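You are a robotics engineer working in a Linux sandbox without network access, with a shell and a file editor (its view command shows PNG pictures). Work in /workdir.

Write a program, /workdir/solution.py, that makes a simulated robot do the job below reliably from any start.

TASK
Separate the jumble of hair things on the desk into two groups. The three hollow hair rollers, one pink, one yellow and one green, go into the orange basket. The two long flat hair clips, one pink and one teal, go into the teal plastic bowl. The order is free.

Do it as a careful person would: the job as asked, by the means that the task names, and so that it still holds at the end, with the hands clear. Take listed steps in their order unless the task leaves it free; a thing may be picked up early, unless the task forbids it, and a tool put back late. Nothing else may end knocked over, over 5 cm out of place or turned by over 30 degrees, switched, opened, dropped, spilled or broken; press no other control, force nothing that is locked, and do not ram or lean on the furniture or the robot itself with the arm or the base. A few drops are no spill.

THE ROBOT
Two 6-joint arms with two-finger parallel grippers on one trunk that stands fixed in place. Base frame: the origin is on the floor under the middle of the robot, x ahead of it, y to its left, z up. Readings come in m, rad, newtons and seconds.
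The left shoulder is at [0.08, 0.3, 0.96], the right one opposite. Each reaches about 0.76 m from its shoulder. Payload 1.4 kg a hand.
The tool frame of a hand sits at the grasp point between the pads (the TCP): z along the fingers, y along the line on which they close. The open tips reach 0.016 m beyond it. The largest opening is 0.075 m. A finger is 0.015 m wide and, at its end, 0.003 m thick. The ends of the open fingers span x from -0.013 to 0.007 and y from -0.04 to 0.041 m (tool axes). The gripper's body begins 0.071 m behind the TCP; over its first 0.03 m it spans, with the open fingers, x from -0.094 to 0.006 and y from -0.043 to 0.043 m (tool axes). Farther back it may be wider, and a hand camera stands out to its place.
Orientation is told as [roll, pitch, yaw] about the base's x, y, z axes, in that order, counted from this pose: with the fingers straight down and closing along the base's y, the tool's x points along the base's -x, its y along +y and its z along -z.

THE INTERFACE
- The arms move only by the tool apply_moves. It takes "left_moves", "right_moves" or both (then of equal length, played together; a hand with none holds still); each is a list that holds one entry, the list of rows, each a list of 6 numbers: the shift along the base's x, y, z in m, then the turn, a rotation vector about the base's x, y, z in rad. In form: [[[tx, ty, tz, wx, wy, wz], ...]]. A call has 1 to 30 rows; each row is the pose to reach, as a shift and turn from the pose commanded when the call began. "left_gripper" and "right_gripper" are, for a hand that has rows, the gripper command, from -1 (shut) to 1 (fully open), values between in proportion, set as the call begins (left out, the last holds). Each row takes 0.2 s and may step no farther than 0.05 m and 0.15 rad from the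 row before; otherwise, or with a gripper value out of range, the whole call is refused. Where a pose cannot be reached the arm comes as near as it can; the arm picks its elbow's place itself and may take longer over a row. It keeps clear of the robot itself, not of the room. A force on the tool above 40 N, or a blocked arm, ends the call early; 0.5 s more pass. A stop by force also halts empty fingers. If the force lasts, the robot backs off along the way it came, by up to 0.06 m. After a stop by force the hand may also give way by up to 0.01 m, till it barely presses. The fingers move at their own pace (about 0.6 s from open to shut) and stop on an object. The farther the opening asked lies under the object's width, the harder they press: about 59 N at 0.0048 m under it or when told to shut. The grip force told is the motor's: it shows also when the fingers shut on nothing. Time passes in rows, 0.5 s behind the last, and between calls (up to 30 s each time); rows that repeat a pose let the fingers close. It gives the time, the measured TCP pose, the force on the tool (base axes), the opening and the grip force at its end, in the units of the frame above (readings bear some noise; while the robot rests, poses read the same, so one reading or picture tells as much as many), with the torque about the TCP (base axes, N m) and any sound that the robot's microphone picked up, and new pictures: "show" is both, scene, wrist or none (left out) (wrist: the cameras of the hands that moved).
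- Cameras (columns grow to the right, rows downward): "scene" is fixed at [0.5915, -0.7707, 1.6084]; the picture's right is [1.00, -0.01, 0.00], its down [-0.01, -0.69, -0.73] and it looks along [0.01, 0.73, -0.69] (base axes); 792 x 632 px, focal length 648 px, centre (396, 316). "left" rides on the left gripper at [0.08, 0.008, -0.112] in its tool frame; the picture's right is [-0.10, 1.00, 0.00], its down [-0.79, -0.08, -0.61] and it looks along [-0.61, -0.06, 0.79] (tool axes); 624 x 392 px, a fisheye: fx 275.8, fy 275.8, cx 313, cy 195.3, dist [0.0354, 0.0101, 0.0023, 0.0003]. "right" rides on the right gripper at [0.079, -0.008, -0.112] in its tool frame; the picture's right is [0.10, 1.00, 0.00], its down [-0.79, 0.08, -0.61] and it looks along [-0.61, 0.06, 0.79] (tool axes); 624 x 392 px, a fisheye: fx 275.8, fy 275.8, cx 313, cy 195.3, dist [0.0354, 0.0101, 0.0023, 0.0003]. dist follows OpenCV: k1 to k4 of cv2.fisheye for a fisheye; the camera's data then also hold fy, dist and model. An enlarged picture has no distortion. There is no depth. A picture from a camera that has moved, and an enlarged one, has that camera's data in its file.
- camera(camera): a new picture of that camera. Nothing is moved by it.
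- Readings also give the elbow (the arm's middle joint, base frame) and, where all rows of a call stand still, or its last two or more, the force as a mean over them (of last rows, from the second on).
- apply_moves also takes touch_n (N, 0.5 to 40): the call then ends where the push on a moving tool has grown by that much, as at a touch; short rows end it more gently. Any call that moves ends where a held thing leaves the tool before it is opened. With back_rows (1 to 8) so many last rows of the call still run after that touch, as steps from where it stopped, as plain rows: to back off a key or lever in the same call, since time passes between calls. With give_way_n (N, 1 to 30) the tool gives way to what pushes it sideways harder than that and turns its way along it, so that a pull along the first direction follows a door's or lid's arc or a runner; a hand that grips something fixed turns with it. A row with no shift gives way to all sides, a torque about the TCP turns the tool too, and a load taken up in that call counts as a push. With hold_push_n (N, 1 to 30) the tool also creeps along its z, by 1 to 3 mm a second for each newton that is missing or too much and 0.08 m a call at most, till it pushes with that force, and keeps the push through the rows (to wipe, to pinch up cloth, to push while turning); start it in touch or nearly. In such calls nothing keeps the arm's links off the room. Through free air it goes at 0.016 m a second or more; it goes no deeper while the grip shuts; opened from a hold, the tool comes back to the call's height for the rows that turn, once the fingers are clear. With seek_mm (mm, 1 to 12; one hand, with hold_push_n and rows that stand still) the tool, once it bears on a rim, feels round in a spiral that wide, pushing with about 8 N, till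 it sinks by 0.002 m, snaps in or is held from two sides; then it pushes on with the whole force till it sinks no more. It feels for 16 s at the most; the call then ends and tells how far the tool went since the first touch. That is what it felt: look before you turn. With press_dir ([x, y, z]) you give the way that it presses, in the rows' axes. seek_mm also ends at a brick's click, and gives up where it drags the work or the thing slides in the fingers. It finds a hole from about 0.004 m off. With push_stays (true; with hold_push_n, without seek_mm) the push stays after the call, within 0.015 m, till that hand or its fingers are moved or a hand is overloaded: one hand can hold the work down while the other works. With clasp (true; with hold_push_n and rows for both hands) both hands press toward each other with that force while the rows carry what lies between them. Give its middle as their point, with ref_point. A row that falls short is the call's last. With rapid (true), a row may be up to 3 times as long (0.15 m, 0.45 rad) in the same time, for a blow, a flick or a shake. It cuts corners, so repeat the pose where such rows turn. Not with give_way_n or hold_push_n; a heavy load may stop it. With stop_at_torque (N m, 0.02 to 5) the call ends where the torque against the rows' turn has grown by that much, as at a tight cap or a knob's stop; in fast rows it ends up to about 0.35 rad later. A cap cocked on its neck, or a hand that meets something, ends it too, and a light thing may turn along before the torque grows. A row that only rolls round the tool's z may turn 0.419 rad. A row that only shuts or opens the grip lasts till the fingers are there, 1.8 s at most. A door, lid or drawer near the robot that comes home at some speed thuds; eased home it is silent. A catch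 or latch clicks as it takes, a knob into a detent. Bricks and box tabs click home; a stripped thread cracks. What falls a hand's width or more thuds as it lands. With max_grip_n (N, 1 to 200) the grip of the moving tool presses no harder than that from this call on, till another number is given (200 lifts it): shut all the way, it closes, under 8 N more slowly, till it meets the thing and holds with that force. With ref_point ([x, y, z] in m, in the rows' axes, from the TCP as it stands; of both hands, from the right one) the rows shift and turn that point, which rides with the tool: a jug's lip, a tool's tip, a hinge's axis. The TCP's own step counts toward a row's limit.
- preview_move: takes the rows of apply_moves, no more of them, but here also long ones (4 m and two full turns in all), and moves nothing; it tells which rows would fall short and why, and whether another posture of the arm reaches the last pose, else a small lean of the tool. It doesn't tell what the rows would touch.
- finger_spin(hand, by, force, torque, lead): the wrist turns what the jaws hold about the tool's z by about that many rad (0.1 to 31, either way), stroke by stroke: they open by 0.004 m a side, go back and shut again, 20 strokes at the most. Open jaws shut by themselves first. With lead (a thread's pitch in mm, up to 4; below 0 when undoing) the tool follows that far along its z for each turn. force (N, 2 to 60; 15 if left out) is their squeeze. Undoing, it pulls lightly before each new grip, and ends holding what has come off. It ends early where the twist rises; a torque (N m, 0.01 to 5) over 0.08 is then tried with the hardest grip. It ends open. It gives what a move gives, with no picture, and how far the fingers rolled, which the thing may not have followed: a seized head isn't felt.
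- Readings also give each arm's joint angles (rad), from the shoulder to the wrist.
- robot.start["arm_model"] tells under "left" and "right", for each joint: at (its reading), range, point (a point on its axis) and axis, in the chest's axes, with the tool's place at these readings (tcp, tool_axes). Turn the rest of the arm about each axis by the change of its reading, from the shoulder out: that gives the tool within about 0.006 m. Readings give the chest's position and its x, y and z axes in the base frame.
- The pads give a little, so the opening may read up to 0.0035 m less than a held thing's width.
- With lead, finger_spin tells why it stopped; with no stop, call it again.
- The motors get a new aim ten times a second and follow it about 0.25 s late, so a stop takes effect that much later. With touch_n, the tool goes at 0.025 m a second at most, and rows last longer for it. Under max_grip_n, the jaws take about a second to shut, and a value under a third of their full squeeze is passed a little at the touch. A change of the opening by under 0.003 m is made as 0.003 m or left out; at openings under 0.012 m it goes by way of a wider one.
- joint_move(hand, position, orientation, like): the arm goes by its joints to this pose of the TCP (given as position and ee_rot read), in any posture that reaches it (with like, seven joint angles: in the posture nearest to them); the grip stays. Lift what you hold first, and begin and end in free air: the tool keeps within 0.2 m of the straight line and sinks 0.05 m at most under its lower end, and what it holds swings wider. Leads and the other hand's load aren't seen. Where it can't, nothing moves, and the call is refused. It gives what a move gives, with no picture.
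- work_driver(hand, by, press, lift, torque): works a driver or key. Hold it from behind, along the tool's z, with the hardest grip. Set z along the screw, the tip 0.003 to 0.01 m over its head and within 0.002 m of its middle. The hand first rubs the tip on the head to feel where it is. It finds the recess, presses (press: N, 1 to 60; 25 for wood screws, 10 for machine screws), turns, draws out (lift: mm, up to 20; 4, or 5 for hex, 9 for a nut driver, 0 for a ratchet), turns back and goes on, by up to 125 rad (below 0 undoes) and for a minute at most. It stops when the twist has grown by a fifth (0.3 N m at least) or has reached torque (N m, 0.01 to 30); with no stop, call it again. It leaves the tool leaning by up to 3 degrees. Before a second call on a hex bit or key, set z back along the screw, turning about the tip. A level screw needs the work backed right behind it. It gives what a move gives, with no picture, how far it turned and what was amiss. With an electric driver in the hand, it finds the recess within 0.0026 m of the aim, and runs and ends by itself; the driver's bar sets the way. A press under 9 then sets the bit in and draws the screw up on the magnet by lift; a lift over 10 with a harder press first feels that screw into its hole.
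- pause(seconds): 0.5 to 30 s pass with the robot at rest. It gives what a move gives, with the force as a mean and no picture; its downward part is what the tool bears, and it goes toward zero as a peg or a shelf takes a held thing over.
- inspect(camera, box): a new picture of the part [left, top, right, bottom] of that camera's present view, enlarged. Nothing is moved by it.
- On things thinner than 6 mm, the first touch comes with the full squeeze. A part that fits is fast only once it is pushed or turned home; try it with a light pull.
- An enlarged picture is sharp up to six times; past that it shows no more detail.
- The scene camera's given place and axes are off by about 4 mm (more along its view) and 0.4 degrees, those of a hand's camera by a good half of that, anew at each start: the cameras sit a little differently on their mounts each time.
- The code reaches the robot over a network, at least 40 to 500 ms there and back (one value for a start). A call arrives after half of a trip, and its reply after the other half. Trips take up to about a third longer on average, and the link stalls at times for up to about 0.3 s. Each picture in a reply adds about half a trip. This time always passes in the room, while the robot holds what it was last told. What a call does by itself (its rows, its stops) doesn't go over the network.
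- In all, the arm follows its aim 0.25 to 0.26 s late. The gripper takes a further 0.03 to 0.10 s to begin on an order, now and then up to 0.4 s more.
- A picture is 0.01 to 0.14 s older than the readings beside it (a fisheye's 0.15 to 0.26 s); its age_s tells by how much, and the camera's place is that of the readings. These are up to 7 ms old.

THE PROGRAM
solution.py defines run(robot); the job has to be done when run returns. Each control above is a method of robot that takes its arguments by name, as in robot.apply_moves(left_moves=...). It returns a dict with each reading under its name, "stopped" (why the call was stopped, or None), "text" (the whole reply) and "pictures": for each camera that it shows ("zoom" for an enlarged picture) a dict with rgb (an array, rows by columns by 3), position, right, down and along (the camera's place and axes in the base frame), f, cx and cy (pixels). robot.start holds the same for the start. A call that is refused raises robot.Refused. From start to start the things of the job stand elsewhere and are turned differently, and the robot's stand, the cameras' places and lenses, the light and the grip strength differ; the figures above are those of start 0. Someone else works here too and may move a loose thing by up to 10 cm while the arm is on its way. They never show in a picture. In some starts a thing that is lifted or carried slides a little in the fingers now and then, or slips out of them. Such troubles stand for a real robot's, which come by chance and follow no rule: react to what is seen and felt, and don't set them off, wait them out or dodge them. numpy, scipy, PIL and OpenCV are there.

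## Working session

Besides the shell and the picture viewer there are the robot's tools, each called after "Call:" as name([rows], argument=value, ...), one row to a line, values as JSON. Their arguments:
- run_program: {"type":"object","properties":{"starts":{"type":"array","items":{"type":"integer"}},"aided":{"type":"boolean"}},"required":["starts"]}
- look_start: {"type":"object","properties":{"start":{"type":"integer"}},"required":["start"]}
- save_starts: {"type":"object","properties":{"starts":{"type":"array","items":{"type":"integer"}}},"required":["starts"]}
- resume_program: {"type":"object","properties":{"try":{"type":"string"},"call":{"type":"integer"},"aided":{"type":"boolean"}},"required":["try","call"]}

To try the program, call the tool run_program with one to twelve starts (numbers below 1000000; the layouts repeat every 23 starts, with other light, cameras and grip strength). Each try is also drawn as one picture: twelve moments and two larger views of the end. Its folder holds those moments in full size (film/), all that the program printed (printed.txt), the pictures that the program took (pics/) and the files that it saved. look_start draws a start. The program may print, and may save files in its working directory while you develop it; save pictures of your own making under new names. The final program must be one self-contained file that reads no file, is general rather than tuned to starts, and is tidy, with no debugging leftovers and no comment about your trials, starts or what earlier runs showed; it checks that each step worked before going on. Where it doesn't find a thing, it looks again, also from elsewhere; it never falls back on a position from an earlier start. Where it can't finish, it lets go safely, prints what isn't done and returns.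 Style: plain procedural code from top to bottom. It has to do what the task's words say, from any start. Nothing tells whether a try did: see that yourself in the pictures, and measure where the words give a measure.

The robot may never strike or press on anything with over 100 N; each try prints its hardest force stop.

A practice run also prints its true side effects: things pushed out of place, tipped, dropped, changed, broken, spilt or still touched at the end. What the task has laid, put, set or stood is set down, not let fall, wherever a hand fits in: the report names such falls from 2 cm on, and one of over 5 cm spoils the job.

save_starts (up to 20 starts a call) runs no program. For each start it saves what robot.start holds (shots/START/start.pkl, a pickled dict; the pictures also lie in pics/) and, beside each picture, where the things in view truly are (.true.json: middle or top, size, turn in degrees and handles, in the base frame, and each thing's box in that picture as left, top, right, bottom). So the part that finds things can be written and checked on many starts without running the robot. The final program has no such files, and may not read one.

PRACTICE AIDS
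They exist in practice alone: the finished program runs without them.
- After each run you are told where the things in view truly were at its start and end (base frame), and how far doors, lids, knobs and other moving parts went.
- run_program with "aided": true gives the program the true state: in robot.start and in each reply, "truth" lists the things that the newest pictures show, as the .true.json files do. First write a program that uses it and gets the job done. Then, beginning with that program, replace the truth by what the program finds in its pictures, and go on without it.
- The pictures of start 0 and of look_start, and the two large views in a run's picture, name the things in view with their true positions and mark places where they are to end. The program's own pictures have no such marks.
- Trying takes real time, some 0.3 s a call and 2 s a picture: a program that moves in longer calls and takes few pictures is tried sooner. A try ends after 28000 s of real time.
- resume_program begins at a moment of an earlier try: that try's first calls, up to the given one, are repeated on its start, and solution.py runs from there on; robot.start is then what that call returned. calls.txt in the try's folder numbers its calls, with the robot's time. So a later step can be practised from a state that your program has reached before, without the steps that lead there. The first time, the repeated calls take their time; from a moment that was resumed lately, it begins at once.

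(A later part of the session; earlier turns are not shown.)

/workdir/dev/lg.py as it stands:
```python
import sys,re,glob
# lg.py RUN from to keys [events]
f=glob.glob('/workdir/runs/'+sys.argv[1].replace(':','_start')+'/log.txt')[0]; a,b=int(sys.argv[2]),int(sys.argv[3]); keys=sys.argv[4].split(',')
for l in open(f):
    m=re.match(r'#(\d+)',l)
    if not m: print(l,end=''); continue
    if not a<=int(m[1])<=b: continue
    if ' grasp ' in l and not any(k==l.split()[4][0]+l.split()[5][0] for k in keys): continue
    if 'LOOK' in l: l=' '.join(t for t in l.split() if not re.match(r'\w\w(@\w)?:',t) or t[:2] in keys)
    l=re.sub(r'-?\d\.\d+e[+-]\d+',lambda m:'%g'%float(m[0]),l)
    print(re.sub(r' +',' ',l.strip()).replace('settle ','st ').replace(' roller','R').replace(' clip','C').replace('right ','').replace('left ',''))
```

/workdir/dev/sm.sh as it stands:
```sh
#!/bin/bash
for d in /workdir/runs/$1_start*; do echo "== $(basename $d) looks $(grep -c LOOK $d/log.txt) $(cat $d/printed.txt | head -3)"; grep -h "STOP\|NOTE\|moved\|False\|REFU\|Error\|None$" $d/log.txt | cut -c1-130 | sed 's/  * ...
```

Call:
run_program(starts=[7,8,9,10,11,12,13,14], aided=true)

```text
start 7: the program ran to its end; ended at 302 s after 134 calls; force stops 0; side effects: none; picture: runs/009_start7/film.png
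truly, at the start (base frame, m): hair roller middle [0.642, 0.117, 0.874], turned -103.0 degrees; roller basket middle [0.594, -0.08, 0.897], turned -93.0 degrees; hair roller middle [0.507, 0.259, 0.874], turned 155.0 degrees; hair roller middle [0.62, 0.288, 0.874], turned 7.0 degrees; sectioning clip middle [0.505, -0.295, 0.847], turned -91.0 degrees; tint bowl middle [0.529, -0.433, 0.872], turned -93.0 degrees; sectioning clip middle [0.521, -0.258, 0.847], turned -91.0 degrees; sectioning clip jaw middle [0.504, -0.302, 0.854], turned to -0.0 degrees (shut 0.0, open 24.0); sectioning clip jaw middle [0.521, -0.265, 0.854], turned to -0.0 degrees (shut 0.0, open 24.0); second station desk right drawer middle [0.554, -0.415, 0.735], slid to 0.0 (shut 0.0, open 0.25); hair ties box middle [0.571, -0.579, 0.863], turned -93.0 degrees; balayage board middle [0.562, 0.585, 1.057], turned -31.0 degrees; sample box middle [0.732, -0.298, 0.893], turned -93.0 degrees; samples box middle [0.73, -0.33, 0.914], turned -93.0 degrees; samples box middle [0.734, -0.264, 0.914], turned -93.0 degrees; samples box middle [0.726, -0.396, 0.914], turned -93.0 degrees
truly, at the end (base frame, m): hair roller middle [0.542, -0.109, 0.878], turned -72.0 degrees; roller basket middle [0.594, -0.08, 0.897], turned -93.0 degrees; hair roller middle [0.548, -0.046, 0.878], turned 121.0 degrees; hair roller middle [0.608, -0.02, 0.878], turned -20.0 degrees; sectioning clip middle [0.533, -0.418, 0.862], turned 177.0 degrees; tint bowl middle [0.53, -0.431, 0.872], turned -93.0 degrees; sectioning clip middle [0.538, -0.401, 0.868], turned -13.0 degrees; sectioning clip jaw middle [0.542, -0.403, 0.876], turned to -0.0 degrees (shut 0.0, open 24.0); sectioning clip jaw middle [0.525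, -0.417, 0.867], turned to -0.0 degrees (shut 0.0, open 24.0); balayage board middle [0.562, 0.585, 1.057], turned -31.0 degrees; samples box middle [0.73, -0.33, 0.914], turned -93.0 degrees; samples box middle [0.734, -0.264, 0.914], turned -93.0 degrees; hair pins box middle [0.736, 0.212, 0.928], turned -85.0 degrees; samples box middle [0.726, -0.396, 0.914], turned -93.0 degrees; samples box middle [0.738, -0.198, 0.914], turned -93.0 degrees; sample box middle [0.732, -0.298, 0.893], turned -93.0 degrees
truly, parts that move: sectioning clip jaw turns from 0 (shut) to 24 (open) degrees: -0 at the start, -0 to -0 on the way, -0 at the end; sectioning clip jaw turns from 0 (shut) to 24 (open) degrees: -0 at the start, -0 to -0 on the way, -0 at the end; second station desk right drawer slides from 0 (shut) to 250 (open) mm: 0 at the start, 0 to 0 on the way, 0 at the end; second station desk left drawer slides from 0 (shut) to 250 (open) mm: 0 at the start, 0 to 0 on the way, 0 at the end; sectioning clip jaw turns from 0 (shut) to 24 (open) degrees: -0 at the start, -0 to -0 on the way, -0 at the end; sectioning clip jaw turns from 0 (shut) to 24 (open) degrees: -0 at the start, -0 to -0 on the way, -0 at the end; sectioning clip jaw turns from 0 (shut) to 24 (open) degrees: -0 at the start, -0 to -0 on the way, -0 at the end; sectioning clip jaw turns from 0 (shut) to 24 (open) degrees: -0 at the start, -0 to -0 on the way, -0 at the end

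start 8: the program ran to its end; ended at 267 s after 132 calls; force stops 0; side effects: none; picture: runs/009_start8/film.png
truly, at the start (base frame, m): hair roller middle [0.497, 0.221, 0.874], turned 32.0 degrees; roller basket middle [0.614, 0.012, 0.897], turned -83.0 degrees; hair roller middle [0.481, 0.366, 0.874], turned -67.0 degrees; hair roller middle [0.475, 0.28, 0.874], turned -139.0 degrees; sectioning clip middle [0.564, -0.216, 0.847], turned -81.0 degrees; tint bowl middle [0.612, -0.35, 0.872], turned -174.0 degrees; sectioning clip middle [0.573, -0.176, 0.847], turned -81.0 degrees; sectioning clip jaw middle [0.565, -0.222, 0.854], turned to -0.0 degrees (shut 0.0, open 24.0); sectioning clip jaw middle [0.574, -0.183, 0.854], turned to -0.0 degrees (shut 0.0, open 24.0); second station desk right drawer middle [0.634, -0.325, 0.735], slid to 0.0 (shut 0.0, open 0.25); hair pins box middle [0.701, 0.325, 0.928], turned -75.0 degrees; second station desk left drawer middle [0.583, 0.096, 0.735], slid to 0.0 (shut 0.0, open 0.25); hair ties box middle [0.68, -0.484, 0.863], turned -83.0 degrees; hair oil bottle middle [0.63, -0.57, 0.908], turned -83.0 degrees; balayage board middle [0.463, 0.66, 1.057], turned -21.0 degrees; samples box middle [0.8, -0.275, 0.914], turned -83.0 degrees
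truly, at the end (base frame, m): hair roller middle [0.62, 0.072, 0.878], turned 17.0 degrees; roller basket middle [0.614, 0.012, 0.897], turned -83.0 degrees; hair roller middle [0.568, 0.036, 0.878], turned -96.0 degrees; hair roller middle [0.566, -0.024, 0.878], turned -155.0 degrees; sectioning clip middle [0.629, -0.349, 0.865], turned -123.0 degrees; tint bowl middle [0.612, -0.35, 0.872], turned -174.0 degrees; sectioning clip middle [0.62, -0.335, 0.87], turned 45.0 degrees; sectioning clip jaw middle [0.625, -0.333, 0.878], turned to -0.0 degrees (shut 0.0, open 24.0); sectioning clip jaw middle [0.622, -0.353, 0.87], turned to -0.0 degrees (shut 0.0, open 24.0); hair pins box middle [0.701, 0.325, 0.928], turned -75.0 degrees; hair ties box middle [0.68, -0.484, 0.863], turned -83.0 degrees; balayage board middle [0.463, 0.66, 1.057], turned -21.0 degrees; hair oil bottle middle [0.63, -0.57, 0.908], turned -83.0 degrees; samples box middle [0.792, -0.21, 0.914], turned -83.0 degrees; samples box middle [0.8, -0.275, 0.914], turned -83.0 degrees; second station desk right drawer middle [0.634, -0.325, 0.735], slid to 0.0 (shut 0.0, open 0.25)
truly, parts that move: sectioning clip jaw turns from 0 (shut) to 24 (open) degrees: -0 at the start, -0 to -0 on the way, -0 at the end; sectioning clip jaw turns from 0 (shut) to 24 (open) degrees: -0 at the start, -0 to -0 on the way, -0 at the end; second station desk right drawer slides from 0 (shut) to 250 (open) mm: 0 at the start, 0 to 0 on the way, 0 at the end; second station desk left drawer slides from 0 (shut) to 250 (open) mm: 0 at the start, 0 to 0 on the way, 0 at the end; white cart top right drawer slides from 0 (shut) to 304 (open) mm: 0 at the start, 0 to 0 on the way, 0 at the end; sectioning clip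 jaw turns from 0 (shut) to 24 (open) degrees: -0 at the start, -0 to -0 on the way, -0 at the end; sectioning clip jaw turns from 0 (shut) to 24 (open) degrees: -0 at the start, -0 to -0 on the way, -0 at the end; sectioning clip jaw turns from 0 (shut) to 24 (open) degrees: -0 at the start, -0 to -0 on the way, -0 at the end

start 9: the program ran to its end; ended at 283 s after 134 calls; force stops 0; side effects: none; picture: runs/009_start9/film.png
truly, at the start (base frame, m): hair roller middle [0.576, 0.161, 0.874], turned -139.0 degrees; roller basket middle [0.59, -0.085, 0.897], turned -94.0 degrees; hair roller middle [0.538, 0.292, 0.874], turned -151.0 degrees; hair roller middle [0.648, 0.106, 0.874], turned -19.0 degrees; sectioning clip middle [0.498, -0.299, 0.847], turned -92.0 degrees; tint bowl middle [0.507, -0.449, 0.872], turned -179.0 degrees; sectioning clip middle [0.514, -0.262, 0.847], turned -92.0 degrees; sectioning clip jaw middle [0.497, -0.306, 0.854], turned to -0.0 degrees (shut 0.0, open 24.0); sectioning clip jaw middle [0.514, -0.269, 0.854], turned to -0.0 degrees (shut 0.0, open 24.0); second station desk right drawer middle [0.546, -0.42, 0.735], slid to 0.0 (shut 0.0, open 0.25); hair ties box middle [0.56, -0.584, 0.863], turned -94.0 degrees; sample box middle [0.725, -0.305, 0.893], turned -94.0 degrees; samples box middle [0.723, -0.337, 0.914], turned -94.0 degrees; balayage board middle [0.565, 0.58, 1.057], turned -32.0 degrees; samples box middle [0.727, -0.271, 0.914], turned -94.0 degrees; samples box middle [0.718, -0.403, 0.914], turned -94.0 degrees
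truly, at the end (base frame, m): hair roller middle [0.557, -0.066, 0.878], turned -137.0 degrees; roller basket middle [0.59, -0.084, 0.897], turned -94.0 degrees; hair roller middle [0.54, -0.098, 0.878], turned -179.0 degrees; hair roller middle [0.615, -0.018, 0.878], turned -35.0 degrees; sectioning clip middle [0.526, -0.446, 0.863], turned 86.0 degrees; tint bowl middle [0.507, -0.448, 0.872], turned -178.0 degrees; sectioning clip middle [0.513, -0.453, 0.866], turned -83.0 degrees; sectioning clip jaw middle [0.528, -0.44, 0.87], turned to -0.0 degrees (shut 0.0, open 24.0); sectioning clip jaw middle [0.513, -0.458, 0.874], turned to -0.0 degrees (shut 0.0, open 24.0); balayage board middle [0.565, 0.58, 1.057], turned -32.0 degrees; samples box middle [0.727, -0.271, 0.914], turned -94.0 degrees; samples box middle [0.723, -0.337, 0.914], turned -94.0 degrees; samples box middle [0.732, -0.205, 0.914], turned -94.0 degrees; hair pins box middle [0.736, 0.206, 0.928], turned -86.0 degrees; sample box middle [0.725, -0.305, 0.893], turned -94.0 degrees; samples box middle [0.718, -0.403, 0.914], turned -94.0 degrees
truly, parts that move: sectioning clip jaw turns from 0 (shut) to 24 (open) degrees: -0 at the start, -0 to -0 on the way, -0 at the end; sectioning clip jaw turns from 0 (shut) to 24 (open) degrees: -0 at the start, -0 to -0 on the way, -0 at the end; second station desk right drawer slides from 0 (shut) to 250 (open) mm: 0 at the start, 0 to 0 on the way, 0 at the end; second station desk left drawer slides from 0 (shut) to 250 (open) mm: 0 at the start, 0 to 0 on the way, 0 at the end; sectioning clip jaw turns from 0 (shut) to 24 (open) degrees: -0 at the start, -0 to -0 on the way, -0 at the end; sectioning clip jaw turns from 0 (shut) to 24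 (open) degrees: -0 at the start, -0 to -0 on the way, -0 at the end; sectioning clip jaw turns from 0 (shut) to 24 (open) degrees: -0 at the start, -0 to -0 on the way, -0 at the end; sectioning clip jaw turns from 0 (shut) to 24 (open) degrees: -0 at the start, -0 to -0 on the way, -0 at the end

start 10: the program ran to its end; ended at 269 s after 124 calls; force stops 0; side effects: none; picture: runs/009_start10/film.png
truly, at the start (base frame, m): hair roller middle [0.503, 0.274, 0.874], turned 177.0 degrees; roller basket middle [0.607, -0.042, 0.897], turned -94.0 degrees; hair roller middle [0.561, 0.331, 0.874], turned 142.0 degrees; hair roller middle [0.648, 0.201, 0.874], turned 54.0 degrees; sectioning clip middle [0.516, -0.257, 0.847], turned -91.0 degrees; tint bowl middle [0.54, -0.394, 0.872], turned -94.0 degrees; sectioning clip middle [0.532, -0.22, 0.847], turned -92.0 degrees; sectioning clip jaw middle [0.516, -0.264, 0.854], turned to -0.0 degrees (shut 0.0, open 24.0); sectioning clip jaw middle [0.532, -0.227, 0.854], turned to -0.0 degrees (shut 0.0, open 24.0); second station desk right drawer middle [0.565, -0.377, 0.735], slid to 0.0 (shut 0.0, open 0.25); hair ties box middle [0.581, -0.541, 0.863], turned -94.0 degrees; hair oil bottle middle [0.516, -0.617, 0.908], turned -94.0 degrees; samples box middle [0.741, -0.293, 0.914], turned -94.0 degrees; samples box middle [0.737, -0.359, 0.914], turned -94.0 degrees; balayage board middle [0.577, 0.623, 1.057], turned -32.0 degrees; sample box middle [0.743, -0.261, 0.893], turned -94.0 degrees
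truly, at the end (base frame, m): hair roller middle [0.561, -0.014, 0.878], turned 153.0 degrees; roller basket middle [0.607, -0.042, 0.897], turned -94.0 degrees; hair roller middle [0.573, -0.065, 0.878], turned 112.0 degrees; hair roller middle [0.617, 0.018, 0.878], turned 27.0 degrees; sectioning clip middle [0.536, -0.427, 0.863], turned -178.0 degrees; tint bowl middle [0.533, -0.445, 0.872], turned -93.0 degrees; sectioning clip middle [0.538, -0.439, 0.866], turned 3.0 degrees; sectioning clip jaw middle [0.528, -0.426, 0.867], turned to -0.0 degrees (shut 0.0, open 24.0); sectioning clip jaw middle [0.542, -0.438, 0.874], turned to -0.0 degrees (shut 0.0, open 24.0); samples box middle [0.741, -0.293, 0.914], turned -94.0 degrees; samples box middle [0.737, -0.359, 0.914], turned -94.0 degrees; samples box middle [0.746, -0.227, 0.914], turned -94.0 degrees; hair pins box middle [0.75, 0.25, 0.928], turned -86.0 degrees; balayage board middle [0.577, 0.623, 1.057], turned -32.0 degrees; sample box middle [0.743, -0.261, 0.893], turned -94.0 degrees; samples box middle [0.75, -0.161, 0.914], turned -94.0 degrees
truly, parts that move: sectioning clip jaw turns from 0 (shut) to 24 (open) degrees: -0 at the start, -0 to -0 on the way, -0 at the end; sectioning clip jaw turns from 0 (shut) to 24 (open) degrees: -0 at the start, -0 to -0 on the way, -0 at the end; second station desk right drawer slides from 0 (shut) to 250 (open) mm: 0 at the start, 0 to 0 on the way, 0 at the end; second station desk left drawer slides from 0 (shut) to 250 (open) mm: 0 at the start, 0 to 0 on the way, 0 at the end; white cart top right drawer slides from 0 (shut) to 304 (open) mm: 0 at the start, 0 to 0 on the way, 0 at the end; sectioning clip jaw turns from 0 (shut) to 24 (open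) degrees: -0 at the start, -0 to -0 on the way, -0 at the end; sectioning clip jaw turns from 0 (shut) to 24 (open) degrees: -0 at the start, -0 to -0 on the way, -0 at the end; sectioning clip jaw turns from 0 (shut) to 24 (open) degrees: -0 at the start, -0 to -0 on the way, -0 at the end

start 11: the program ran to its end; ended at 293 s after 136 calls; force stops 0; side effects: none; picture: runs/009_start11/film.png
truly, at the start (base frame, m): hair roller middle [0.553, 0.134, 0.874], turned -100.0 degrees; roller basket middle [0.584, -0.063, 0.897], turned -94.0 degrees; hair roller middle [0.498, 0.241, 0.874], turned -78.0 degrees; hair roller middle [0.668, 0.304, 0.874], turned -17.0 degrees; sectioning clip middle [0.492, -0.278, 0.847], turned -92.0 degrees; tint bowl middle [0.515, -0.415, 0.872], turned -94.0 degrees; sectioning clip middle [0.509, -0.241, 0.847], turned -92.0 degrees; sectioning clip jaw middle [0.492, -0.284, 0.854], turned to -0.0 degrees (shut 0.0, open 24.0); sectioning clip jaw middle [0.508, -0.247, 0.854], turned to -0.0 degrees (shut 0.0, open 24.0); second station desk right drawer middle [0.541, -0.398, 0.735], slid to 0.0 (shut 0.0, open 0.25); hair ties box middle [0.555, -0.562, 0.863], turned -94.0 degrees; samples box middle [0.717, -0.315, 0.914], turned -94.0 degrees; sample box middle [0.72, -0.283, 0.893], turned -94.0 degrees; samples box middle [0.713, -0.381, 0.914], turned -94.0 degrees; samples box middle [0.722, -0.249, 0.914], turned -94.0 degrees; hair pins box middle [0.73, 0.227, 0.928], turned -86.0 degrees
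truly, at the end (base frame, m): hair roller middle [0.545, -0.113, 0.878], turned -68.0 degrees; roller basket middle [0.584, -0.063, 0.897], turned -94.0 degrees; hair roller middle [0.534, -0.038, 0.878], turned -97.0 degrees; hair roller middle [0.578, -0.002, 0.878], turned -76.0 degrees; tint bowl middle [0.508, -0.415, 0.872], turned -93.0 degrees; sectioning clip middle [0.504, -0.409, 0.867], turned -39.0 degrees; sectioning clip jaw middle [0.506, -0.394, 0.868], turned to -0.0 degrees (shut 0.0, open 24.0); sectioning clip jaw middle [0.509, -0.412, 0.875], turned to -0.0 degrees (shut 0.0, open 24.0); balayage board middle [0.559, 0.602, 1.057], turned -32.0 degrees; samples box middle [0.717, -0.315, 0.914], turned -94.0 degrees; samples box middle [0.722, -0.249, 0.914], turned -94.0 degrees; hair pins box middle [0.73, 0.227, 0.928], turned -86.0 degrees; samples box middle [0.713, -0.381, 0.914], turned -94.0 degrees; samples box middle [0.726, -0.183, 0.914], turned -94.0 degrees; sample box middle [0.72, -0.283, 0.893], turned -94.0 degrees; second station desk right drawer middle [0.541, -0.398, 0.735], slid to 0.0 (shut 0.0, open 0.25)
truly, parts that move: sectioning clip jaw turns from 0 (shut) to 24 (open) degrees: -0 at the start, -0 to -0 on the way, -0 at the end; sectioning clip jaw turns from 0 (shut) to 24 (open) degrees: -0 at the start, -0 to -0 on the way, -0 at the end; second station desk right drawer slides from 0 (shut) to 250 (open) mm: 0 at the start, 0 to 0 on the way, 0 at the end; second station desk left drawer slides from 0 (shut) to 250 (open) mm: 0 at the start, 0 to 0 on the way, 0 at the end; sectioning clip jaw turns from 0 (shut) to 24 (open) degrees: -0 at the start, -0 to -0 on the way, -0 at the end; sectioning clip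 jaw turns from 0 (shut) to 24 (open) degrees: 2.1 at the start, 2.1 to 4.1 on the way, 4.1 at the end; sectioning clip jaw turns from 0 (shut) to 24 (open) degrees: 6.4 at the start, 6.4 to 6.4 on the way, 6.4 at the end; sectioning clip jaw turns from 0 (shut) to 24 (open) degrees: 0 at the start, 0 to 0 on the way, 0 at the end

start 12: the program ran to its end; ended at 293 s after 136 calls; force stops 0; side effects: none; picture: runs/009_start12/film.png
truly, at the start (base frame, m): hair roller middle [0.575, 0.153, 0.874], turned -61.0 degrees; roller basket middle [0.6, -0.021, 0.897], turned -90.0 degrees; hair roller middle [0.561, 0.296, 0.874], turned 126.0 degrees; hair roller middle [0.658, 0.213, 0.874], turned 133.0 degrees; sectioning clip middle [0.523, -0.241, 0.847], turned -88.0 degrees; tint bowl middle [0.554, -0.377, 0.872], turned -90.0 degrees; sectioning clip middle [0.537, -0.203, 0.847], turned -88.0 degrees; sectioning clip jaw middle [0.523, -0.248, 0.854], turned to -0.0 degrees (shut 0.0, open 24.0); sectioning clip jaw middle [0.537, -0.21, 0.854], turned to -0.0 degrees (shut 0.0, open 24.0); second station desk right drawer middle [0.579, -0.358, 0.735], slid to 0.0 (shut 0.0, open 0.25); hair ties box middle [0.604, -0.521, 0.863], turned -90.0 degrees; second station desk left drawer middle [0.58, 0.066, 0.735], slid to 0.0 (shut 0.0, open 0.25); hair pins box middle [0.726, 0.279, 0.928], turned -82.0 degrees; hair oil bottle middle [0.544, -0.601, 0.908], turned -90.0 degrees; samples box middle [0.749, -0.329, 0.914], turned -90.0 degrees; samples box middle [0.75, -0.263, 0.914], turned -90.0 degrees
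truly, at the end (base frame, m): hair roller middle [0.546, -0.05, 0.878], turned 23.0 degrees; roller basket middle [0.6, -0.021, 0.897], turned -90.0 degrees; hair roller middle [0.551, 0.015, 0.878], turned 97.0 degrees; hair roller middle [0.601, 0.043, 0.878], turned 97.0 degrees; sectioning clip middle [0.555, -0.362, 0.863], turned -162.0 degrees; tint bowl middle [0.553, -0.378, 0.872], turned -90.0 degrees; sectioning clip middle [0.553, -0.35, 0.867], turned 18.0 degrees; sectioning clip jaw middle [0.557, -0.349, 0.875], turned to -0.0 degrees (shut 0.0, open 24.0); sectioning clip jaw middle [0.548, -0.365, 0.868], turned to -0.0 degrees (shut 0.0, open 24.0); hair pins box middle [0.726, 0.279, 0.928], turned -82.0 degrees; samples box middle [0.75, -0.263, 0.914], turned -90.0 degrees; samples box middle [0.749, -0.329, 0.914], turned -90.0 degrees; samples box middle [0.75, -0.197, 0.914], turned -90.0 degrees; hair ties box middle [0.604, -0.521, 0.863], turned -90.0 degrees; sample box middle [0.75, -0.231, 0.893], turned -90.0 degrees; balayage board middle [0.531, 0.641, 1.057], turned -28.0 degrees
truly, parts that move: sectioning clip jaw turns from 0 (shut) to 24 (open) degrees: -0 at the start, -0 to -0 on the way, -0 at the end; sectioning clip jaw turns from 0 (shut) to 24 (open) degrees: -0 at the start, -0 to -0 on the way, -0 at the end; second station desk right drawer slides from 0 (shut) to 250 (open) mm: 0 at the start, 0 to 0 on the way, 0 at the end; second station desk left drawer slides from 0 (shut) to 250 (open) mm: 0 at the start, 0 to 0 on the way, 0 at the end; sectioning clip jaw turns from 0 (shut) to 24 (open) degrees: -0 at the start, -0 to 3.9 on the way, 2.8 at the end; sectioning clip jaw turns from 0 (shut) to 24 (open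) degrees: 1.8 at the start, 1.8 to 1.8 on the way, 1.8 at the end; sectioning clip jaw turns from 0 (shut) to 24 (open) degrees: -0 at the start, -0 to -0 on the way, -0 at the end; sectioning clip jaw turns from 0 (shut) to 24 (open) degrees: -0 at the start, -0 to -0 on the way, -0 at the end

start 13: the program ran to its end; ended at 269 s after 134 calls; force stops 0; side effects: none; picture: runs/009_start13/film.png
truly, at the start (base frame, m): hair roller middle [0.509, 0.309, 0.874], turned 132.0 degrees; roller basket middle [0.598, 0.003, 0.897], turned -95.0 degrees; hair roller middle [0.584, 0.201, 0.874], turned 171.0 degrees; hair roller middle [0.674, 0.186, 0.874], turned -130.0 degrees; sectioning clip middle [0.501, -0.209, 0.847], turned -93.0 degrees; tint bowl middle [0.599, -0.306, 0.872], turned -98.0 degrees; sectioning clip middle [0.518, -0.172, 0.847], turned -93.0 degrees; sectioning clip jaw middle [0.5, -0.215, 0.854], turned to -0.0 degrees (shut 0.0, open 24.0); sectioning clip jaw middle [0.518, -0.179, 0.854], turned to -0.0 degrees (shut 0.0, open 24.0); second station desk right drawer middle [0.546, -0.33, 0.735], slid to 0.0 (shut 0.0, open 0.25); hair ties box middle [0.556, -0.495, 0.863], turned -95.0 degrees; hair oil bottle middle [0.489, -0.569, 0.908], turned -95.0 degrees; samples box middle [0.718, -0.317, 0.914], turned -95.0 degrees; samples box middle [0.725, -0.252, 0.914], turned -95.0 degrees; sample box middle [0.728, -0.22, 0.893], turned -95.0 degrees; samples box middle [0.731, -0.186, 0.914], turned -95.0 degrees
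truly, at the end (base frame, m): hair roller middle [0.55, 0.036, 0.878], turned 102.0 degrees; roller basket middle [0.598, 0.003, 0.897], turned -95.0 degrees; hair roller middle [0.552, -0.028, 0.878], turned -121.0 degrees; hair roller middle [0.599, 0.066, 0.878], turned -160.0 degrees; sectioning clip middle [0.569, -0.358, 0.863], turned -104.0 degrees; tint bowl middle [0.566, -0.372, 0.872], turned -98.0 degrees; sectioning clip middle [0.586, -0.357, 0.872], turned 67.0 degrees; sectioning clip jaw middle [0.585, -0.352, 0.879], turned to -0.0 degrees (shut 0.0, open 24.0); sectioning clip jaw middle [0.569, -0.364, 0.87], turned to -0.0 degrees (shut 0.0, open 24.0); samples box middle [0.718, -0.317, 0.914], turned -95.0 degrees; samples box middle [0.725, -0.252, 0.914], turned -95.0 degrees; hair ties box middle [0.556, -0.495, 0.863], turned -95.0 degrees; samples box middle [0.731, -0.186, 0.914], turned -95.0 degrees; hair pins box middle [0.751, 0.29, 0.928], turned -87.0 degrees; sample box middle [0.728, -0.22, 0.893], turned -95.0 degrees; hair oil bottle middle [0.489, -0.569, 0.908], turned -95.0 degrees
truly, parts that move: sectioning clip jaw turns from 0 (shut) to 24 (open) degrees: -0 at the start, -0 to -0 on the way, -0 at the end; sectioning clip jaw turns from 0 (shut) to 24 (open) degrees: -0 at the start, -0 to -0 on the way, -0 at the end; second station desk right drawer slides from 0 (shut) to 250 (open) mm: 0 at the start, 0 to 0 on the way, 0 at the end; second station desk left drawer slides from 0 (shut) to 250 (open) mm: 0 at the start, 0 to 0 on the way, 0 at the end; sectioning clip jaw turns from 0 (shut) to 24 (open) degrees: -0 at the start, -0 to -0 on the way, -0 at the end; sectioning clip jaw turns from 0 (shut) to 24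 (open) degrees: -0 at the start, -0 to -0 on the way, -0 at the end; sectioning clip jaw turns from 0 (shut) to 24 (open) degrees: -0 at the start, -0 to -0 on the way, -0 at the end; sectioning clip jaw turns from 0 (shut) to 24 (open) degrees: -0 at the start, -0 to -0 on the way, -0 at the end

start 14: the program ran to its end; ended at 282 s after 136 calls; force stops 0; side effects: none; picture: runs/009_start14/film.png
truly, at the start (base frame, m): hair roller middle [0.556, 0.123, 0.874], turned -178.0 degrees; roller basket middle [0.634, -0.058, 0.897], turned -96.0 degrees; hair roller middle [0.67, 0.12, 0.874], turned 135.0 degrees; hair roller middle [0.573, 0.328, 0.874], turned -166.0 degrees; sectioning clip middle [0.533, -0.268, 0.847], turned -94.0 degrees; tint bowl middle [0.52, -0.423, 0.872], turned -5.0 degrees; sectioning clip middle [0.551, -0.232, 0.847], turned -94.0 degrees; sectioning clip jaw middle [0.532, -0.275, 0.854], turned to -0.0 degrees (shut 0.0, open 24.0); sectioning clip jaw middle [0.55, -0.239, 0.854], turned to -0.0 degrees (shut 0.0, open 24.0); second station desk right drawer middle [0.576, -0.39, 0.735], slid to 0.0 (shut 0.0, open 0.25); hair ties box middle [0.583, -0.555, 0.863], turned -96.0 degrees; hair oil bottle middle [0.515, -0.628, 0.908], turned -96.0 degrees; samples box middle [0.756, -0.315, 0.914], turned -96.0 degrees; samples box middle [0.749, -0.38, 0.914], turned -96.0 degrees; sample box middle [0.76, -0.283, 0.893], turned -96.0 degrees; samples box middle [0.764, -0.249, 0.914], turned -96.0 degrees
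truly, at the end (base frame, m): hair roller middle [0.583, -0.059, 0.878], turned -169.0 degrees; roller basket middle [0.64, -0.028, 0.897], turned -96.0 degrees; hair roller middle [0.65, 0.023, 0.878], turned 145.0 degrees; hair roller middle [0.6, 0.015, 0.878], turned 163.0 degrees; sectioning clip middle [0.503, -0.415, 0.863], turned 92.0 degrees; tint bowl middle [0.522, -0.418, 0.872], turned -4.0 degrees; sectioning clip middle [0.517, -0.423, 0.867], turned -101.0 degrees; sectioning clip jaw middle [0.503, -0.409, 0.87], turned to -0.0 degrees (shut 0.0, open 24.0); sectioning clip jaw middle [0.516, -0.428, 0.875], turned to -0.0 degrees (shut 0.0, open 24.0); samples box middle [0.756, -0.315, 0.914], turned -96.0 degrees; samples box middle [0.764, -0.249, 0.914], turned -96.0 degrees; samples box middle [0.749, -0.38, 0.914], turned -96.0 degrees; sample box middle [0.76, -0.283, 0.893], turned -96.0 degrees; samples box middle [0.771, -0.184, 0.914], turned -96.0 degrees; balayage board middle [0.637, 0.608, 1.057], turned -34.0 degrees; hair pins box middle [0.792, 0.227, 0.928], turned -88.0 degrees
truly, parts that move: sectioning clip jaw turns from 0 (shut) to 24 (open) degrees: -0 at the start, -0 to -0 on the way, -0 at the end; sectioning clip jaw turns from 0 (shut) to 24 (open) degrees: -0 at the start, -0 to -0 on the way, -0 at the end; second station desk right drawer slides from 0 (shut) to 250 (open) mm: 0 at the start, 0 to 0 on the way, 0 at the end; second station desk left drawer slides from 0 (shut) to 250 (open) mm: 0 at the start, 0 to 0 on the way, 0 at the end; white cart top right drawer slides from 0 (shut) to 304 (open) mm: 0 at the start, 0 to 0 on the way, 0 at the end; sectioning clip jaw turns from 0 (shut) to 24 (open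) degrees: -0 at the start, -0 to -0 on the way, -0 at the end; sectioning clip jaw turns from 0 (shut) to 24 (open) degrees: -0 at the start, -0 to -0 on the way, -0 at the end; sectioning clip jaw turns from 0 (shut) to 24 (open) degrees: -0 at the start, -0 to -0 on the way, -0 at the end
```

```bash
cd /workdir && dev/sm.sh 009; tail -qn1 runs/009_*/log.txt; grep -h "release" runs/009_*/log.txt | awk '$6>2.0' | cut -c1-120 | head -40
```

```text
== 009_start10 looks 46 
#24 60s mv pink roller [-5. -1. -8.]
#53 121s mv green roller [ 10. -4. -17.]
#77 171s mv yellow roller [ 7. 2. -9.]
#83 194s mv bowl [ -7. -51. 0.]
#99 222s mv pink clip [ 2. 1. -11.]
#121 263s mv teal clip [-1. 5. -9.]
#122 264s mv teal clip [ 1. 11. -7.]
#84 [bowl] 
== 009_start11 looks 49 
#53 131s mv yellow roller [ 2. 5. -12.]
#82 192s mv pink roller [-6. -8. -5.]
#99 226s mv teal clip [ 1. 10. 0.]
#128 282s mv bowl [-3. 0. 0.]
#132 286s mv bowl [-3. 1. 0.]
#133 287s mv teal clip [ 6. 8. -15.]

== 009_start12 looks 47 
#55 124s mv pink roller [ -4. -5. -10.]
#80 177s mv yellow roller [ -2. 3. -15.]
#133 288s mv teal clip [-5. -7. -8.]
#136 [pinkC] 
== 009_start13 looks 47 
#82 166s mv yellow roller [ 0. 5. -8.]
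#86 186s mv bowl [-15. -27. 0.]
#87 186s mv bowl [-22. -40. 0.]
#105 218s mv bowl [1. 3. 0.]
#50 [bowl] #95 [bowl] 
== 009_start14 looks 47 
#9 36s mv basket [1. 6. 0.]
#10 37s mv basket [ 4. 24. 0.]
#30 74s mv pink roller [-9. -4. -5.]
#82 187s mv green roller [ 2. 4. -16.]

== 009_start7 looks 50 
#80 190s mv yellow roller [ 10. 0. -16.]
#95 228s mv teal clip [22. 4. 0.]
#106 251s mv pink clip [ 2. 0. -8.]
#131 296s mv teal clip [-1. -5. -9.]
#95 [tealC] 
== 009_start8 looks 48 
#80 172s mv yellow roller [ -2. -1. -10.]
#106 220s mv pink clip [ -3. 0. -11.]
#129 261s mv teal clip [ 2. -1. -10.]

== 009_start9 looks 47 
#26 66s mv pink roller [ 6. -3. -6.]
#55 128s mv green roller [ 1. -7. -10.]
#80 177s mv pink roller [-19. -19. 0.]
#80 177s mv yellow roller [ 3. -2. -10.]
#131 276s mv teal clip [ 8. 0. -11.]

#124 268s END real 606s cpu 83s
#136 292s END real 674s cpu 111s
#136 293s END real 656s cpu 90s
#134 268s END real 611s cpu 85s
#136 281s END real 661s cpu 107s
#134 301s END real 694s cpu 96s
#132 267s END real 626s cpu 93s
#134 283s END real 656s cpu 96s
```

```bash
cd /workdir && python3 dev/lg.py 009:13 44 56 BO | grep LOOK; python3 dev/lg.py 009:13 82 112 BO,pc,tc | cut -c1-200; echo; python3 dev/lg.py 009:14 0 32 BA,pr,gr,yr | grep "LOOK\|moved" | cut -c1-200
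```

```text
#44 93s LOOK sl 0.5 BO:-1,2,0/0[0.6/0.8]
#46 96s LOOK sl 0.7 BO:-1,1,0/1[0.4/0.7]
#48 100s LOOK sl 0.8 BO:-1,0,0/0[0.4/0.8]
#50 104s LOOK sl 0.8 BO:8,-22,-1/250[0.3/0.8] CHANGED ['bowl']
#51 105s LOOK sl 0.3 BO:9,-21,0/245[0.3/0.7]
#55 112s LOOK sl 0.4 BO:9,-19,0/242[0.3/0.8]
#82 166s truth moved yellowR [ 0. 5. -8.]
#82 166s gap 42.0 -> 42.5 0.0
#83 168s PLACE yellowR goal
#83 168s grasp pinkC 0.96 gap27 [-1.693 0.206 -0.249 0.25 0.028 0. ]
#83 168s grasp tealC 2.58 gap33 [-0.695 0.179 0.055 0.25 -0.027 0. ]
#83 168s path risk 0.00
#84 176s grasp pinkC 0.96 gap27 [-1.877 0.207 -0.249 0.25 0.028 0. ]
#85 181s gap 27.0 -> 27.0 0.0
#85 181s path risk 0.00
#86 186s truth moved bowl [-15. -27. 0.]
#87 186s truth moved bowl [-22. -40. 0.]
#87 186s LOOK sr 2.2 BO:37,65,0/235[-0.4/0.5] pc:2,-3,2/-0[2.2/2.6] tc:4,-4,0/-0[0.9/1.4]
#87 186s grasp pinkC 0.92 gap27 [-1.875 0.202 -0.249 0.25 0.028 0. ]
#88 190s st True tol4.0 at [ 0.496 -0.244 0.886] miss [1.3 0.5 3.1] 0.8deg F [-0.3, -0.1, 2.4]
#89 191s LOOK sr 1.8 BO:36,65,0/235[-0.4/0.5] pc:2,-3,2/-1[2.1/2.5] tc:4,-4,0/0[1.0/1.5]
#89 191s grasp pinkC 0.92 gap27 [-1.874 0.2 -0.25 0.25 0.028 0. ]
#92 196s st True tol1.5 at [ 0.499 -0.24 0.863] miss [-0.2 -0.2 -1.4] 0.3deg F [0.6, -0.2, 3.2]
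#93 197s gap 0.0 -> 12.2 18.0
#95 200s LOOK sr 1.5 BO:0,-3,0/-6[-0.4/0.5] pc@H:1,-3,-1/0/t8(8) tc:4,-5,0/1[1.0/2.2] CHANGED ['bowl']
#96 202s LOOK sr 1.3 BO:0,-3,0/-9[0.5/0.7] pc@H:1,-4,0/0/t8(8) tc:5,-5,0/1[1.0/2.2]
#96 202s PICK pinkC True
#96 202s release pinkC 0.98 [-1.721 0.09 0.084 0.674 -0. -0. 0.004]
#96 202s path risk 0.00
#98 207s LOOK sr 1.1 BO:0,-4,0/-8[0.8/1.1] pc@H:3,-5,-3/0/t17(17) tc:4,-4,0/1[0.7/0.9]
#98 207s release pinkC 0.99 [-1.729 0.095 0.085 0.674 -0. -0. 0.004]
#98 207s path risk 0.00
#100 210s LOOK sr 0.7 BO:1,-4,0/-4[1.1/1.4] pc@H:3,-3,-5/1/t19(19) tc:5,-5,0/0[0.6/0.8]
#100 210s release pinkC 0.99 [-1.736 0.1 0.085 0.674 -0. -0. 0.004]
#100 210s path risk 0.00
#102 214s LOOK sr 0.6 BO:1,-3,0/-3[1.2/1.4] pc@H:2,-3,-4/1/t21(20) tc:5,-5,0/0[0.6/0.8]
#102 214s release pinkC 1.00 [-1.745 0.107 0.079 0.673 -0. -0. 0.004]
#103 216s st True tol4.0 at [ 0.562 -0.382 0.913] miss [-0.3 -0.3 -1.1] 0.6deg F [3.7, -1.2, 1.5]
#104 216s LOOK sr 0.5 BO:1,-3,0/-3[1.2/1.4] pc@H:1,-2,-3/1/t21(20) tc:5,-5,0/0[0.6/0.8]
#104 216s release pinkC 0.98 [-1.747 0.11 0.077 0.673 -0. -0. 0.004]
#105 218s truth moved bowl [1. 3. 0.]
#106 219s st True tol3.0 at [ 0.562 -0.383 0.892] miss [-0.1 0.6 -2.7] 0.3deg F [7.8, -1.4, 0.7]
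#107 220s gap 25.0 -> 25.2 0.1
#108 222s PLACE pinkC goal
#108 222s grasp tealC 0.23 gap33 [-0.065 -0.026 0.024 0.511 0.012 0. ]
#108 222s grasp tealC 0.23 gap33 [-0.095 -0.026 0.023 0.493 0.012 0. ]
#109 225s gap 33.0 -> 32.9 0.0
#109 225s path risk 0.00
#111 228s LOOK sr 1.3 BO:1,-6,0/-4[0.7/0.9] pc@G:-1,-2,0/2/t20(18)[0.8/1.2] tc:5,-5,0/0[0.6/1.0]
#111 228s grasp tealC 0.23 gap33 [-0.095 -0.026 0.023 0.493 0.012 0. ]
#111 228s path risk 0.00

#0 0s LOOK s 1.6 BA:-2,-2,0 pr:204,-446,-13/t90(0)[1.1/1.4] gr:NONE yr:-3,4,0[0.7/1.0] CHANGED ['basket', 'bowl', 'pin box', 'pinkR', 'yellowR', 'pinkC', 'tealC']
#2 6s LOOK srl 4.6 BA:-1,-4,-1[2.1/2.2] pr:-1,-5,0[2.5/3.0] gr:0,-4,0[1.1/1.3] yr:-1,-3,0[2.4/3.8] CHANGED ['pinkR', 'greenR']
#3 12s LOOK srl 2.5 BA:0,-4,-1[2.1/2.2] pr:-1,-6,0[2.7/3.1] gr:0,-5,1[1.2/1.3] yr:0,-5,0[2.5/3.7]
#6 28s LOOK sr 1.8 BA:0,-4,-1[1.4/1.5] pr:-1,-5,0[1.3/1.7] gr:0,-4,1[0.1/0.1] yr:0,-4,0[1.2/2.6]
#8 32s LOOK sr 1.7 BA:0,-3,-1[1.4/1.5] pr:-1,-4,0[1.4/1.6] gr:0,-4,1[0.1/0.2] yr:0,-3,0[1.2/2.5]
#9 36s truth moved basket [1. 6. 0.]
#10 37s truth moved basket [ 4. 24. 0.]
#10 37s LOOK sr 1.9 BA:-6,-32,-1[0.9/1.4] pr:-1,-5,0[1.1/1.3] gr:2,-3,1[-0.1/0.4] yr:0,-1,0[1.3/2.4]
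#12 41s LOOK sr 1.6 BA:-6,-31,-1[0.8/1.2] pr:-1,-4,0[1.1/1.2] gr:3,-4,1[0.3/0.5] yr:1,2,0[1.3/2.4]
#14 45s LOOK sr 1.6 BA:-6,-30,-1[0.9/1.2] pr:0,-5,0[0.9/1.0] gr:3,-4,1[0.3/0.5] yr:1,3,0[1.2/2.3]
#19 53s LOOK sr 1.5 BA:-8,-28,-1[0.9/1.3] pr@H:-1,-6,0/t3(2) gr:3,-4,1[-0.1/0.3] yr:1,3,0[1.2/2.4]
#21 58s LOOK sr 1.6 BA:-8,-26,-1[0.9/1.2] pr@H:-1,-7,1/t10(7) gr:2,-5,1[0.4/1.1] yr:2,3,0[1.4/2.5]
#23 62s LOOK sr 0.8 BA:-6,-18,-1[0.9/1.2] pr@H:-2,-8,0/t8(3) gr:2,-5,1[0.0/0.0] yr:-1,3,0[1.3/1.6]
#25 66s LOOK sr 1.3 BA:-5,-15,-1[1.0/1.2] pr@H:-1,-12,-1/t4(9) gr:2,-5,1[0.0/0.0] yr:-1,4,0[1.4/2.3]
#28 70s LOOK sr 1.3 BA:-1,-8,-1[1.1/1.2] pr@H:2,-7,0/t6(10) gr:2,-4,1[0.0/0.0] yr:-1,4,0[1.3/2.3]
#30 74s truth moved pinkR [-9. -4. -5.]
```

```bash
cd /workdir && cat dev/rp.py dev/ev.py; python3 dev/rp.py 009:13 3 1.0 ov bowl 48s 50s 87s 89s 87r 95r
```

```text
import os; os.environ['OMP_NUM_THREADS']='1'; os.environ['OPENBLAS_NUM_THREADS']='1'
import sys,time,glob,pickle,copy; sys.path.insert(0,'/workdir/dev')
import devlog; from mont import mont
for _f in ('a_model','b_see','c_plan','d_act'): exec(compile(open(f'/workdir/src/{_f}.py').read(),_f,'exec'))
class Run:
    def __init__(s,d):
        s.d=glob.glob('/workdir/runs/'+d.replace(':','_start'))[0]; s.R,s.S=pickle.load(open(s.d+'/log.pkl','rb'))[:2]
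        nums=sorted({int(os.path.basename(f).split('_')[0]) for f in glob.glob(s.d+'/pics/*.png')})[1:]
        s.looks=[r[0] for r in s.R if r[4]]; s.num=dict(zip(s.looks,nums)); s.by={r[0]:r for r in s.R}
    def file(s,n,c): return '%s/pics/%03d_%s.png'%(s.d,s.num[n],c)
    def pics(s,n): return {c:dict(p,rgb=cv2.imread(s.file(n,c))[...,::-1].copy()) for c,p in s.by[n][4].items()}
    def world(s,n):
        w=pickle.loads(s.S[n]); T=describe_things()
        for k,t in w['things'].items():
            for a,b in T[k].items():
                if a not in t or a in('parts','corners','balls','blocks','wall','area','rests','width'): t[a]=b
        return w
    def truth(s,n):
        tr={}
        for r in s.R:
            if r[0]<=n: tr.update(devlog.truth_of(r[3].get('truth',[])))
        return tr
def rep(w,tr): return devlog.report(globals(),w,tr)
def overlay(w,cam,pic,scale=1):
    im=cv2.resize(pic['rgb'][...,::-1].copy(),None,fx=scale,fy=scale,interpolation=cv2.INTER_CUBIC); cp=camera_pose(w,cam)
    for n in known(w):
        for part in w['things'][n]['parts']:
            P=placed(part,*thing_pose(w,n))
            if ((P-cp[0])@cp[1][:,2]).max()<0: continue
            cv2.polylines(im,[cv2.convexHull(((project(pic,cp,P)*scale-0.5)*16).astype(np.int32))],True,(255,255,255),1,cv2.LINE_AA,4)
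    return im
def crop_at(im,w,cam,pic,name,size=(624,392),scale=1):
    u=project(pic,camera_pose(w,cam),thing_pose(w,name)[0]+[0,0,0.04])*scale
    x=int(np.clip(u[0]-size[0]/2,0,im.shape[1]-size[0])); y=int(np.clip(u[1]-size[1]/2,0,im.shape[0]-size[1]))
    return im[y:y+size[1],x:x+size[0]].copy()
CAM={'l':'left','r':'right','s':'scene'}
if __name__=='__main__':
    # rp.py RUN cols scale mode focus 84l 87s ...   mode: raw|ov
    r=Run(sys.argv[1]); ims=[]
    for a in sys.argv[6:]:
        n,c=int(a[:-1]),CAM[a[-1]]; P=r.pics(n); w=r.world(n); k=2 if c=='scene' else 1
        if sys.argv[4]=='ov': print(a,absorb(w,P),rep(w,r.truth(n))); im=overlay(w,c,P[c],k)
        elif sys.argv[4]=='pre': im=overlay(w,c,P[c],k)
        else: im=cv2.resize(P[c]['rgb'][...,::-1].copy(),None,fx=k,fy=k,interpolation=cv2.INTER_CUBIC)
        if c=='scene': im=crop_at(im,w,c,P[c],sys.argv[5].replace('_',' '),scale=2)
        cv2.putText(im,a,(3,18),0,0.6,(0,255,255),2); ims.append(im)
    mont(ims,'/workdir/dev/m1.png',int(sys.argv[2]),float(sys.argv[3]))
from rp import *
# ev.py RUN name where 84s ...
r=Run(sys.argv[1]); name=sys.argv[2].replace('_',' '); ims=[]
for a in sys.argv[4:]:
    n,c=int(a[:-1]),CAM[a[-1]]; P=r.pics(n); w=r.world(n); k=2 if c=='scene' else 1
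    V=[new_view(w,cc,p) for cc,p in P.items()]; fit_outlines(w,V); v=[x for x in V if x['camera']==c][0]
    ch=evidence(w,[v],name,sys.argv[3])[0]
    if w['things'][name]['where']: p,R=thing_pose(w,name); print(a,support(w,[v],[ch],name,p[None],R[None]))
    e=dict(P[c],rgb=np.repeat(((ch+1)*100).astype(np.uint8)[...,None],3,2))
    for pic in (P[c],e):
        im=overlay(w,c,pic,k)
        if c=='scene': im=crop_at(im,w,c,P[c],name if w['things'][name]['where'] else 'basket',scale=2)
        cv2.putText(im,a,(3,18),0,0.6,(0,255,255),2); ims.append(im)
mont(ims,'/workdir/dev/m1.png',4 if len(ims)>2 else 2,0.65 if len(ims)>2 else 1)
48s [] BA:5,-6,-1[1.0/1.2] BO:-1,0,0/0[0.4/0.7] PB:6,-10,-1/-1[11.8/14.2] pr@G:8,-11,-1[0.5/0.7] gr@H:5,-7,0/t13(12) yr:5,-10,1[1.8/2.0] pc:0,1,1/1[0.1/0.1] tc:3,-1,0/-2[0.2/0.2]
50s ['bowl'] BA:4,-6,-1[1.1/1.3] BO:8,-22,-1/250[0.4/0.8] PB:6,-12,-1/-1[11.3/13.0] pr@G:8,-11,-1[0.8/1.3] gr@H:6,-5,2/t8(8) yr:6,-12,1[0.9/1.0] pc:4,-3,1/1[0.2/0.2] tc:6,-6,0/-0[0.3/0.3]
87s [] BA:5,-9,-2[0.8/0.9] BO:37,65,0/235[0.4/0.6] PB:6,-13,-1/-0[5.4/6.1] pr@G:8,-11,-1[0.3/0.4] gr@G:10,-9,-1[-0.0/0.0] yr@G:8,-16,-1[1.2/1.6] pc:2,-3,2/-0[1.1/1.2] tc:4,-4,0/-0[0.4/0.6]
89s [] BA:4,-10,-2[0.1/0.2] BO:36,65,0/235[-0.4/0.5] PB:6,-13,-2/-0[5.4/6.1] pr@G:8,-11,-1[0.7/1.1] gr@G:10,-9,-1[0.0/0.0] yr@G:8,-16,-1[1.2/1.6] pc:2,-3,2/-1[2.2/2.6] tc:4,-4,0/0[0.9/1.4]
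87r [] BA:5,-9,-2[0.8/0.9] BO:37,65,0/235[0.4/0.6] PB:6,-13,-1/-0[5.4/6.1] pr@G:8,-11,-1[0.3/0.4] gr@G:10,-9,-1[-0.0/0.0] yr@G:8,-16,-1[1.2/1.6] pc:2,-3,2/-0[1.1/1.2] tc:4,-4,0/-0[0.4/0.6]
95r ['bowl'] BA:4,-11,-1[0.1/0.2] BO:0,-3,0/-6[-0.4/0.5] PB:6,-14,-2/-0[5.5/6.1] pr@G:8,-11,-1[0.5/1.2] gr@G:10,-9,-1[0.0/0.0] yr@G:8,-16,-1[1.2/1.6] pc@H:1,-3,-1/0/t8(8) tc:4,-5,0/1[1.0/1.5]
```

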